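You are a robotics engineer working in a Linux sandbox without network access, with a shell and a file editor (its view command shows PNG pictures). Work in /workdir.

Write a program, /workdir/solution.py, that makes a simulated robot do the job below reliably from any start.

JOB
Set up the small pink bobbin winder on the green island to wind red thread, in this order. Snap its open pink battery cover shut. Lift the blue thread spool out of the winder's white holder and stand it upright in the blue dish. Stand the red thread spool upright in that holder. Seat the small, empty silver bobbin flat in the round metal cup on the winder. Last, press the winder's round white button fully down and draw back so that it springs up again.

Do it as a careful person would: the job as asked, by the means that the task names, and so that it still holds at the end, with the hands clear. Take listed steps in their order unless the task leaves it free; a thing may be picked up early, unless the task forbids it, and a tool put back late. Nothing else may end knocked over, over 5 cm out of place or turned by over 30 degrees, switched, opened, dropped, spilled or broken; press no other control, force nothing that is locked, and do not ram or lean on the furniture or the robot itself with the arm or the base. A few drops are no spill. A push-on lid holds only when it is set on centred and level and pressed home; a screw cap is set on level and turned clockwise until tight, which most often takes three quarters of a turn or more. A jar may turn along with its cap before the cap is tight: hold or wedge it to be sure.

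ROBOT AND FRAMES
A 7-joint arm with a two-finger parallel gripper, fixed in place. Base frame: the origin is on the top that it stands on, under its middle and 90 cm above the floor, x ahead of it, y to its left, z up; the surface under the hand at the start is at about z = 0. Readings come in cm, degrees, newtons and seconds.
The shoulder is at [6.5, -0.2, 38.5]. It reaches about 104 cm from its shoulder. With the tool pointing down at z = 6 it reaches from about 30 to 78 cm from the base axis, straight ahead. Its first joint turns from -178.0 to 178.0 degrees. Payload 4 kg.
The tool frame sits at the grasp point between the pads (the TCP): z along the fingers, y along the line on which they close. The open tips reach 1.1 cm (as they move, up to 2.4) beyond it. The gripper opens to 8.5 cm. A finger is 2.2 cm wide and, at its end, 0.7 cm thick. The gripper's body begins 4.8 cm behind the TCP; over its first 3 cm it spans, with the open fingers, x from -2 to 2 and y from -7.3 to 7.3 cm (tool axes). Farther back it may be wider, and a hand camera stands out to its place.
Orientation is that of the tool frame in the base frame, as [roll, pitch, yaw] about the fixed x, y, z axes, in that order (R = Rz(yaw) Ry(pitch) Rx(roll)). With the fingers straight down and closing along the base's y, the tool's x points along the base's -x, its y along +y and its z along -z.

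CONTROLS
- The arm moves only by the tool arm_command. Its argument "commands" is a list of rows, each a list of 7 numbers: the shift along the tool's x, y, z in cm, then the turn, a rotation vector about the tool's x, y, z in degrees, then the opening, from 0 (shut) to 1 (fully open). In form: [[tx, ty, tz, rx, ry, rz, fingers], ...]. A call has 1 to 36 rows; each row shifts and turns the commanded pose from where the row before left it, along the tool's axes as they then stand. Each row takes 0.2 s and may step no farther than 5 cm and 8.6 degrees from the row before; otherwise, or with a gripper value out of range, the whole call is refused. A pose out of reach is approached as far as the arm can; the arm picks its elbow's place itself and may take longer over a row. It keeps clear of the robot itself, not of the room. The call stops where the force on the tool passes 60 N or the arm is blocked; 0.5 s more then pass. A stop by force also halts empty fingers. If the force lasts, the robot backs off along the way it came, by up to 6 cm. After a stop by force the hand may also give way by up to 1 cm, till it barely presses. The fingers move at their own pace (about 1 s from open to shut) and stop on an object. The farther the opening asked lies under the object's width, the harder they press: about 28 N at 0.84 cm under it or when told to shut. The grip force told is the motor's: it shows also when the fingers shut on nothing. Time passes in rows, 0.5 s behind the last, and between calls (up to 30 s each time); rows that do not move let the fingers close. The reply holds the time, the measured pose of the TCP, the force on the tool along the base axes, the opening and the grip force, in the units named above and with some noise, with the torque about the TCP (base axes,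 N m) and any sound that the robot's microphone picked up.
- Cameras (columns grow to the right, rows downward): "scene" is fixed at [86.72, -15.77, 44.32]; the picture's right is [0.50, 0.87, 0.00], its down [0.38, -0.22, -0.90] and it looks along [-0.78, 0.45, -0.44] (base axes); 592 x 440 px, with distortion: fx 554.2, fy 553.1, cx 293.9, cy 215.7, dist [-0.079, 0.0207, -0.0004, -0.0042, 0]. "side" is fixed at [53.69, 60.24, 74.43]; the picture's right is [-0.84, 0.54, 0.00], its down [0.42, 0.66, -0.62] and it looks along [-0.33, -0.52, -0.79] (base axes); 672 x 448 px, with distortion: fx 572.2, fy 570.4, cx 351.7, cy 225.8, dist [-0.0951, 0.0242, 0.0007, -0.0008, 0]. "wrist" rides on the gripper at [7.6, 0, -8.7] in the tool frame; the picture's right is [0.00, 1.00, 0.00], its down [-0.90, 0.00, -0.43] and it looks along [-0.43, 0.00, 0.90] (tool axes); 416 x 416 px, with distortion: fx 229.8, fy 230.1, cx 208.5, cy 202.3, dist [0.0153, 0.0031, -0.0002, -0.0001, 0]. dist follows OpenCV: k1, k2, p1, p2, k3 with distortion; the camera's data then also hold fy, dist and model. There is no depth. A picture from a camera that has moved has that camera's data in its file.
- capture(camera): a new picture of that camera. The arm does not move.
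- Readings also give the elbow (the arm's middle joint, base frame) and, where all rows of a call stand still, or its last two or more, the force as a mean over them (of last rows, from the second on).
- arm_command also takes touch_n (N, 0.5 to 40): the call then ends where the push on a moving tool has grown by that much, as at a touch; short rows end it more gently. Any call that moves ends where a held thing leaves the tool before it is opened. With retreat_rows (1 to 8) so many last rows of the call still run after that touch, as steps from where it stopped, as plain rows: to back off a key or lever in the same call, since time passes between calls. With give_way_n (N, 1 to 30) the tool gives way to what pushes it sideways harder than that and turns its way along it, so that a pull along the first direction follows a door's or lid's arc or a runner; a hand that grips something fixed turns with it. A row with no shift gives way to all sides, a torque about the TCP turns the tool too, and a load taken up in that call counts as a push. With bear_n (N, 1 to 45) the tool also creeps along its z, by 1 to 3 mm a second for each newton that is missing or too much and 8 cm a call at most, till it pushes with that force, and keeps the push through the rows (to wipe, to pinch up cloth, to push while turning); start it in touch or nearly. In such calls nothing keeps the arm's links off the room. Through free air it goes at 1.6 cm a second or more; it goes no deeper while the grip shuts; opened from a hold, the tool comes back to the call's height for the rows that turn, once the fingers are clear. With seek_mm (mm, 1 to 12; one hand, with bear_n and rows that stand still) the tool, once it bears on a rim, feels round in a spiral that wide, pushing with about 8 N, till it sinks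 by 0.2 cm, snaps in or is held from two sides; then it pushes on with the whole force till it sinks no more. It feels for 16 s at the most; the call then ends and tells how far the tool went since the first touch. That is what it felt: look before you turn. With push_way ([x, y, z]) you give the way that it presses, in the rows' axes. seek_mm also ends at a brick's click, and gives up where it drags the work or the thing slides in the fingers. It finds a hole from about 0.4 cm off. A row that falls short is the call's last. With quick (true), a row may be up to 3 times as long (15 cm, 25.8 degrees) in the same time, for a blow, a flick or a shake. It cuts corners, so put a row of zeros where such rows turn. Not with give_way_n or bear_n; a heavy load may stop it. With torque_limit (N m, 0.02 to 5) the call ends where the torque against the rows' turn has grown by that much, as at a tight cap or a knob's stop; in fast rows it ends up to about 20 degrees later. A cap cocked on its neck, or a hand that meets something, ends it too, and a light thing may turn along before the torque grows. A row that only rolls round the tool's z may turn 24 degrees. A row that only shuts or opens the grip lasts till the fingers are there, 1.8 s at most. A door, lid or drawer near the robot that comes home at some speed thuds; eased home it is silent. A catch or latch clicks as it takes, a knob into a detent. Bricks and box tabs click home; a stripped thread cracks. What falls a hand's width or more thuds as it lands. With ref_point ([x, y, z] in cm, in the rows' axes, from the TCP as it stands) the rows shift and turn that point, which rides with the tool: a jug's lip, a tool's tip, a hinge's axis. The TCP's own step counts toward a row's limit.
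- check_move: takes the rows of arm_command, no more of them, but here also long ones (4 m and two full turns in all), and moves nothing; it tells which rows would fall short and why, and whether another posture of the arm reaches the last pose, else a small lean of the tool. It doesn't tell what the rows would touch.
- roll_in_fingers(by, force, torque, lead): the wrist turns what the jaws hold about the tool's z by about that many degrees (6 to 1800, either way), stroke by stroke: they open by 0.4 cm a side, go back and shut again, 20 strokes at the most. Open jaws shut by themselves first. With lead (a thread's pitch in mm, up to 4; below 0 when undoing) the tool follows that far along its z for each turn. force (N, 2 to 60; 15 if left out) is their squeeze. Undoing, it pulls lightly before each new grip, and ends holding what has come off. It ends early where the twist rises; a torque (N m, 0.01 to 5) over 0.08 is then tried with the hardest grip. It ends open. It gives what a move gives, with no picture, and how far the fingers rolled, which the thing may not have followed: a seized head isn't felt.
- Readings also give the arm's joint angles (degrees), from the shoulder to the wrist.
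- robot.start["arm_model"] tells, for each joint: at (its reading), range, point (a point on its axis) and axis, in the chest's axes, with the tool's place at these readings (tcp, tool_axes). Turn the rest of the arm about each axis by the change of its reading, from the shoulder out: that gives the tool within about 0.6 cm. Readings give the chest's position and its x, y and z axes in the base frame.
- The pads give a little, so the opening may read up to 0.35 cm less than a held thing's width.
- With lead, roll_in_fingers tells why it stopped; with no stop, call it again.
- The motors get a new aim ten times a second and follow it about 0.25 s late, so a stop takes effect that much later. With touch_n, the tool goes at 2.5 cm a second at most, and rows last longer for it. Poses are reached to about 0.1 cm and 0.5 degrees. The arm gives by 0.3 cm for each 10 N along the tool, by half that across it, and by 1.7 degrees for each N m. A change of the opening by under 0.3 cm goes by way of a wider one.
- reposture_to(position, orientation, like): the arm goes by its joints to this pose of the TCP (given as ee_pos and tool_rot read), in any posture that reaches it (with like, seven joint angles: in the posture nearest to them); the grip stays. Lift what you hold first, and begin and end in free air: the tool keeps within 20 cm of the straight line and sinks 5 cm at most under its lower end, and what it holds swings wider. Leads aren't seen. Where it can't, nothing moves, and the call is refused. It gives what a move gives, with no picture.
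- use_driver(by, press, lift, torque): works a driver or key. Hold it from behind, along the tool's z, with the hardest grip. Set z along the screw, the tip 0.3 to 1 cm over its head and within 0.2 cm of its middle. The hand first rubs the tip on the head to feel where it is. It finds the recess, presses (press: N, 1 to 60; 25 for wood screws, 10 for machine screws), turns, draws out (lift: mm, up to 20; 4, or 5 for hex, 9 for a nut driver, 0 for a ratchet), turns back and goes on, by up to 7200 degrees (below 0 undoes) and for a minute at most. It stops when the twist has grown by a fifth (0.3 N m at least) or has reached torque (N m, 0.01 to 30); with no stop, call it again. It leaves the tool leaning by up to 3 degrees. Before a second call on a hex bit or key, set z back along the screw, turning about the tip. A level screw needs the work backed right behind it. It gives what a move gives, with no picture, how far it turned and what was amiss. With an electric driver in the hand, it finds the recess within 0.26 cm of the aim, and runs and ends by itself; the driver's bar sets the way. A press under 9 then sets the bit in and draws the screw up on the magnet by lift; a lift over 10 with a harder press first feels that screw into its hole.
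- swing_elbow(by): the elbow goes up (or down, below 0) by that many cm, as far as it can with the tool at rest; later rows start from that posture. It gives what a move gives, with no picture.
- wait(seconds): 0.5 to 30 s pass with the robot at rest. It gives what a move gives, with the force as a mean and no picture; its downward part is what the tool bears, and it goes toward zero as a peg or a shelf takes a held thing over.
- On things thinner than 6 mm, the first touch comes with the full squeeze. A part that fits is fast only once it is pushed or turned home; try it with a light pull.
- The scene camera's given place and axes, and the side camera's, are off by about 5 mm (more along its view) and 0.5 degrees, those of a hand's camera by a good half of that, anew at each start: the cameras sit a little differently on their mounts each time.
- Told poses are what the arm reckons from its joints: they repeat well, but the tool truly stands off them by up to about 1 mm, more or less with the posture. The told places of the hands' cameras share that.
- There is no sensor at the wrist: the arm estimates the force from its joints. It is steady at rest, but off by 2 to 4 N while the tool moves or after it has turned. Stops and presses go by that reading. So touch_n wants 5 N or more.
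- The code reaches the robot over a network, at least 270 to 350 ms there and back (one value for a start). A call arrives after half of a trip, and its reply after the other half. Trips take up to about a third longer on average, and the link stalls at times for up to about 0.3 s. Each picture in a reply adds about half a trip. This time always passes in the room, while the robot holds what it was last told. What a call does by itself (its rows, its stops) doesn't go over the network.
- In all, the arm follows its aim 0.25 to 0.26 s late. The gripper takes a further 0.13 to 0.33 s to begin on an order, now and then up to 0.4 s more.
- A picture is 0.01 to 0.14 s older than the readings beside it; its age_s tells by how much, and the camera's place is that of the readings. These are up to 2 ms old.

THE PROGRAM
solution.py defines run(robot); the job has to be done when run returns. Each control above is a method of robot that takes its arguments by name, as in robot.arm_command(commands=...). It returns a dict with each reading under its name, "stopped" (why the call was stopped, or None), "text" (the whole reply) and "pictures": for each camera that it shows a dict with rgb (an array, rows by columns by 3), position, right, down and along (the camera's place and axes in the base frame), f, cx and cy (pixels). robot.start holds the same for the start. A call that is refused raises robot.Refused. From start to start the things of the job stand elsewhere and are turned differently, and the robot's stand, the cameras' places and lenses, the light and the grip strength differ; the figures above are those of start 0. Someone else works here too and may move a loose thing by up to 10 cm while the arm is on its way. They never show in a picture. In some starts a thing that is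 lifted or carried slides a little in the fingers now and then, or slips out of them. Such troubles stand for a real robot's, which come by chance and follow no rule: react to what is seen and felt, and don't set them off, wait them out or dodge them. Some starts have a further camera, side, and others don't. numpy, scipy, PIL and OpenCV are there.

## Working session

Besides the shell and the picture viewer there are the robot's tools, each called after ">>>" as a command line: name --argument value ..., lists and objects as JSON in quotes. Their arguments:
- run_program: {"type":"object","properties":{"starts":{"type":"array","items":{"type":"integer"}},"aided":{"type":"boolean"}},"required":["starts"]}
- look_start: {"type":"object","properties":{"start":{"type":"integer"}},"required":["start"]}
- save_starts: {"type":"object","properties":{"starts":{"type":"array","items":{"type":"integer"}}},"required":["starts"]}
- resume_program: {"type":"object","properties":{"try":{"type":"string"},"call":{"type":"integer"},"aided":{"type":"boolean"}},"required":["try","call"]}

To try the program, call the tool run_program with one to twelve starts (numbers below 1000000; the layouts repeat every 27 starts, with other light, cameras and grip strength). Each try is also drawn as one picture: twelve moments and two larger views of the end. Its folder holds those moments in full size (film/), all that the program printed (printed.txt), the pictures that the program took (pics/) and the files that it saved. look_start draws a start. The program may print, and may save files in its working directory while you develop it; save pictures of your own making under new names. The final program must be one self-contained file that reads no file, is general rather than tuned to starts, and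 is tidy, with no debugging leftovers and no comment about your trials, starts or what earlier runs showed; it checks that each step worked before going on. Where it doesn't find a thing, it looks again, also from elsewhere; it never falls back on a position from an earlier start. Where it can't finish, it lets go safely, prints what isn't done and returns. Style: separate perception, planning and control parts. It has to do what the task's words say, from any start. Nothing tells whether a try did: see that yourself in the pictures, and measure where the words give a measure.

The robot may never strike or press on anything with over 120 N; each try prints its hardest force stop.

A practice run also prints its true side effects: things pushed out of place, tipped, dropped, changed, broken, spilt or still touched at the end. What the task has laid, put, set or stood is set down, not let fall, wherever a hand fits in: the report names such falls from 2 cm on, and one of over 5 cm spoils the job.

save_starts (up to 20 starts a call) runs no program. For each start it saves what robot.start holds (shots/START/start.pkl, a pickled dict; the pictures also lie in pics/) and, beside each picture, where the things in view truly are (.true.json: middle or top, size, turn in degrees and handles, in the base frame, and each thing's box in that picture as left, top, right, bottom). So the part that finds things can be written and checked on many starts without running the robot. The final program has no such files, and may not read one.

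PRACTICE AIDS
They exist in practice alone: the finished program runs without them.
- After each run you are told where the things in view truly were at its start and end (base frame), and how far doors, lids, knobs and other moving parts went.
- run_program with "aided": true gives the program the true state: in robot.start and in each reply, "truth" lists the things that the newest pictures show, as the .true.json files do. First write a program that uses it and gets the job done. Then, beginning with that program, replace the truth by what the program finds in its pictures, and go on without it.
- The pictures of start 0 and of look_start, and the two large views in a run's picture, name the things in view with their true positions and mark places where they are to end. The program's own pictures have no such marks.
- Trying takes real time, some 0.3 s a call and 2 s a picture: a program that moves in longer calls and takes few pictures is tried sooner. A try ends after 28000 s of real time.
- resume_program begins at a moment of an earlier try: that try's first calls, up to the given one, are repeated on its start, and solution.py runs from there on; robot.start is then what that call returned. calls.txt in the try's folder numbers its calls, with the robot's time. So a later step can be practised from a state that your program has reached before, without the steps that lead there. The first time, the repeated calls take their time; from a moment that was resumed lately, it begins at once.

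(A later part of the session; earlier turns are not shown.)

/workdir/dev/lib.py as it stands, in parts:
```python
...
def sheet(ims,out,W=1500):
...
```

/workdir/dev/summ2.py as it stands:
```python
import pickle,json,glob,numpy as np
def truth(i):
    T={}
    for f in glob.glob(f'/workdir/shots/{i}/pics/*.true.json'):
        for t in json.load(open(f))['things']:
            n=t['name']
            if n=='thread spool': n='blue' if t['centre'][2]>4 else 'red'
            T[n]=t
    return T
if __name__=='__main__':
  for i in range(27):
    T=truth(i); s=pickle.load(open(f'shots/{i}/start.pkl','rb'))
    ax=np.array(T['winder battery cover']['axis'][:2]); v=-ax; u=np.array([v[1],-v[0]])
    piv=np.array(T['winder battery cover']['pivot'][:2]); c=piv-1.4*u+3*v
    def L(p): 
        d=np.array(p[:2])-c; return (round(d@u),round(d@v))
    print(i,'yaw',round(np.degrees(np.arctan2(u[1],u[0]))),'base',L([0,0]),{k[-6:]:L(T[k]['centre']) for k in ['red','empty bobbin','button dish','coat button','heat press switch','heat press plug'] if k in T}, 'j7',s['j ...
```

```bash
cd /workdir; md5sum solution.py; wc -l solution.py; ls; cd dev; cat t62.py; echo ------; cat t63.py
```

```text
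ba9d7352adcf47e5f3bb0cea6adf29c6  solution.py
1860 solution.py
build.sh
dev
pics
runs
shots
solution.py
src
start0
from lib import *
import json, os
from PIL import Image
ims=[]
for d in sorted(glob.glob(f'/workdir/runs/{sys.argv[1]}_start*')):
    P=sorted(glob.glob(d+'/pics/*wrist.png')); im=np.array(Image.open(P[-1]).convert('RGB'))[:300]
    im=cv2.resize(im,None,fx=.66,fy=.66,interpolation=cv2.INTER_AREA); cv2.putText(im,d.split('start')[-1],(3,14),0,.5,(0,0,255),2); ims.append(im)
sheet(ims,'/workdir/dev/a.png',1670)
------
from lib import *
import json
from PIL import Image
ims=[]
for run,place in (('027_start946594',(53.1,-27.5)),('027_start172079',(40.6,-5.7)),('027_start457319',(13.4,23.0)),('027_start394515',(68.2,7.6))):
    P=sorted(glob.glob(f'/workdir/runs/{run}/pics/*wrist.json')); J=[json.load(open(p)) for p in P]
    near=[i for i,j in enumerate(J) if apart(j['position'],place)<16 and j['position'][2]<19 and apart(np.array(j['position'])+np.array(j['along'])*j['position'][2]/-j['along'][2],place)<7 and j['position'][2]<13.5]
    print(run,[(P[i].split('/')[-1][:3],np.round(J[i]['position'],1).tolist()) for i in near][:4])
    k=near[0]
    for i in (k-1,k,k+1):
        im=np.array(Image.open(P[i][:-4]+'png').convert('RGB')); im=cv2.resize(im,None,fx=.66,fy=.66,interpolation=cv2.INTER_AREA)
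        cv2.putText(im,run[9:]+' '+P[i].split('/')[-1][:3],(3,14),0,.5,(0,0,255),2); ims.append(im)
sheet(ims,'a.png',1670)
```

```bash
cd /workdir/dev; python3 t62.py 028; ls -la a.png
```

```text
-rw-r--r-- 1 agent agent 823753 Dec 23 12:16 a.png
```

View /workdir/dev/a.png

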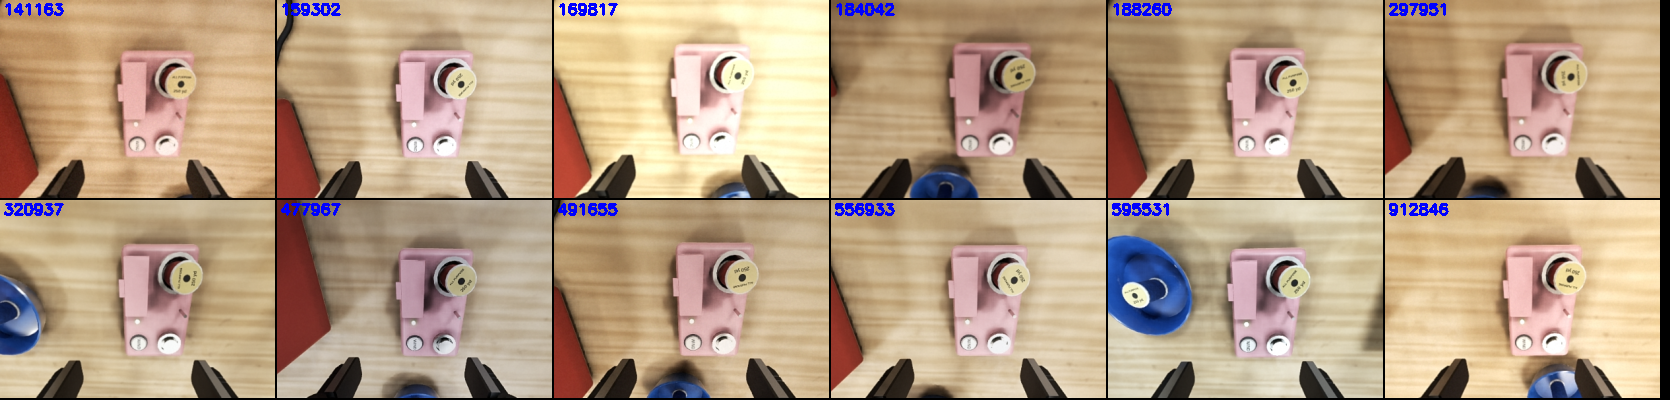

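```bash
cd /workdir/runs; for s in 188260 184042; do d=028_start$s; echo == $d; ls $d; cat $d/printed.txt; ls $d/pics | grep png | tr '\n' ' '; echo; done
```

```text
== 028_start188260
calls.txt
film
film.png
pics
printed.txt
solution.py
Setback: the bobbin isn't between the fingers.
The winder is set up.
000_scene.png 000_side.png 000_wrist.png 001_scene.png 002_side.png 011_wrist.png 019_wrist.png 024_wrist.png 029_wrist.png 032_wrist.png 034_wrist.png 047_wrist.png 048_scene.png 049_side.png 053_wrist.png 057_wrist.png 064_wrist.png 068_wrist.png 074_wrist.png 081_wrist.png 083_wrist.png 088_wrist.png 092_wrist.png 094_wrist.png 096_wrist.png 101_wrist.png 102_scene.png 103_side.png 110_wrist.png 114_wrist.png 121_wrist.png 123_wrist.png 128_wrist.png 131_wrist.png 133_wrist.png 141_wrist.png 143_wrist.png 145_scene.png 146_side.png 150_wrist.png 155_wrist.png 161_wrist.png 168_wrist.png 171_wrist.png 173_scene.png 174_side.png 179_wrist.png 184_wrist.png 192_wrist.png 194_wrist.png 197_wrist.png 200_wrist.png 203_wrist.png 209_wrist.png 211_wrist.png 214_wrist.png 224_wrist.png 
== 028_start184042
calls.txt
film
film.png
pics
printed.txt
solution.py
Setback: the red spool slipped out of the fingers.
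The winder is set up.
000_scene.png 000_side.png 000_wrist.png 001_scene.png 002_side.png 010_wrist.png 016_wrist.png 020_wrist.png 024_wrist.png 027_wrist.png 029_wrist.png 042_wrist.png 043_scene.png 044_side.png 048_wrist.png 052_wrist.png 056_wrist.png 059_wrist.png 067_wrist.png 072_wrist.png 082_wrist.png 084_wrist.png 088_wrist.png 092_wrist.png 094_wrist.png 096_wrist.png 101_wrist.png 102_scene.png 103_side.png 110_wrist.png 114_wrist.png 126_wrist.png 128_wrist.png 133_scene.png 134_side.png 139_wrist.png 144_wrist.png 152_wrist.png 157_wrist.png 164_wrist.png 168_wrist.png 171_wrist.png 174_wrist.png 177_wrist.png 179_wrist.png 186_wrist.png 189_wrist.png 190_scene.png 191_side.png 195_wrist.png 199_wrist.png 205_wrist.png 209_wrist.png 220_wrist.png 223_wrist.png 228_wrist.png 231_wrist.png 233_wrist.png 237_wrist.png 243_wrist.png 247_wrist.png 252_wrist.png 257_wrist.png 264_wrist.png 266_wrist.png 270_wrist.png 273_wrist.png 282_wrist.png 
```

```bash
cd /workdir/dev; cat > t64.py <<'E'
from lib import *
from PIL import Image
ims=[]
for run,ks in (('028_start188260',('150_wrist','155_wrist','161_wrist','168_wrist','171_wrist','179_wrist')),('028_start184042',('110_wrist','114_wrist','126_wrist','128_wrist','139_wrist','144_wrist'))):
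    for k in ks:
        im=np.array(Image.open(f'/workdir/runs/{run}/pics/{k}.png').convert('RGB')); im=cv2.resize(im,None,fx=.66,fy=.66,interpolation=cv2.INTER_AREA)
        cv2.putText(im,run[9:]+' '+k[:3],(3,14),0,.5,(0,0,255),2); ims.append(im)
sheet(ims,'b.png',1670)
E
python3 t64.py; sed -n 148,175p /workdir/runs/028_start188260/calls.txt | cut -c1-220; echo; sed -n 110,135p /workdir/runs/028_start184042/calls.txt | cut -c1-220
```

```text
148 318.0 s capture
149 318.8 s check_move
150 320.7 s swing_elbow
151 326.7 s arm_command
152 327.0 s capture
153 327.8 s check_move
154 329.4 s arm_command
155 331.3 s swing_elbow
156 334.6 s arm_command
157 340.6 s arm_command
158 344.2 s arm_command
159 344.5 s capture
160 349.4 s arm_command
161 349.7 s capture
162 352.0 s arm_command
163 354.8 s arm_command
164 355.2 s capture
165 355.6 s check_move
166 361.7 s arm_command
167 362.0 s capture
168 365.2 s arm_command
169 365.6 s capture
170 369.1 s arm_command
171 370.8 s arm_command
172 373.2 s arm_command
173 375.0 s arm_command
174 376.9 s arm_command
175 377.2 s capture

110 246.1 s arm_command
111 246.4 s capture
112 247.2 s check_move
113 252.6 s arm_command
114 257.3 s arm_command
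115 257.6 s capture
116 258.3 s check_move
117 260.0 s swing_elbow
118 264.4 s arm_command
119 266.2 s swing_elbow
120 272.0 s arm_command
121 275.6 s arm_command
122 275.9 s capture
123 276.4 s check_move
124 281.5 s arm_command
125 284.4 s arm_command
126 284.7 s capture
127 285.3 s check_move
128 290.7 s arm_command
129 292.6 s swing_elbow
130 296.7 s arm_command
131 299.9 s arm_command
132 300.3 s capture
133 303.8 s check_move
134 305.6 s arm_command
135 308.5 s arm_command
```

View /workdir/dev/b.png

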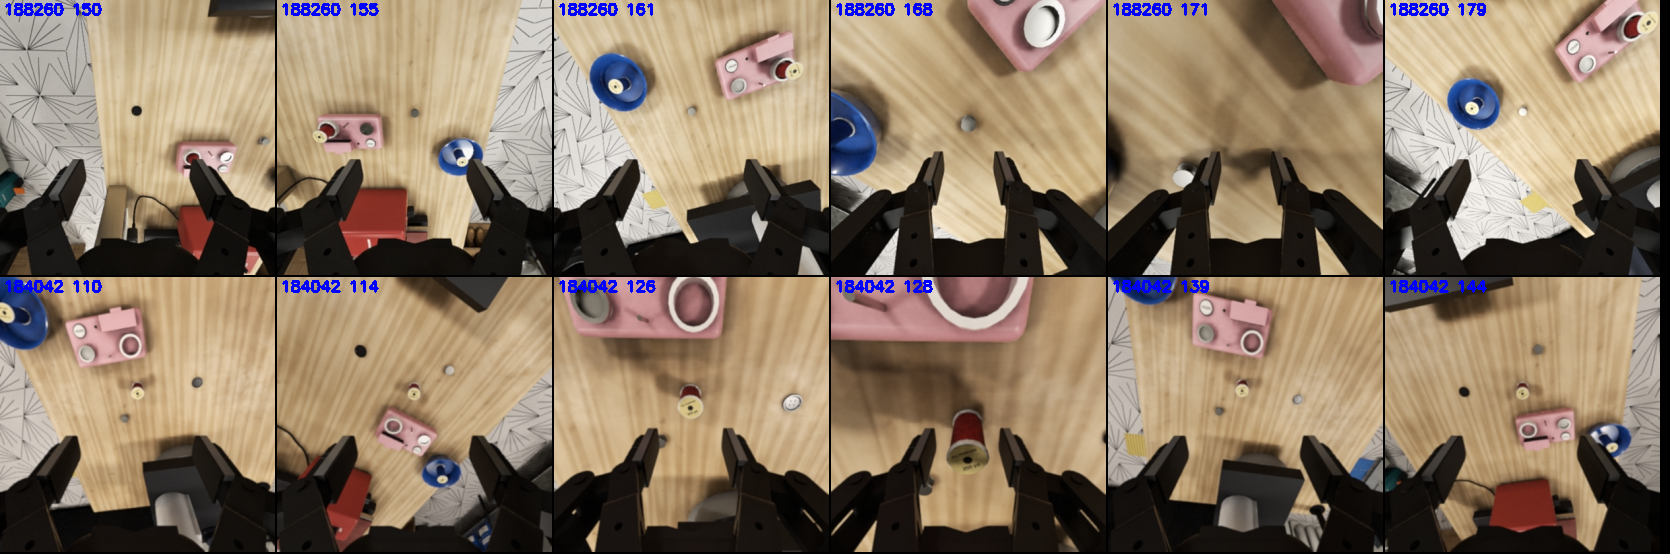

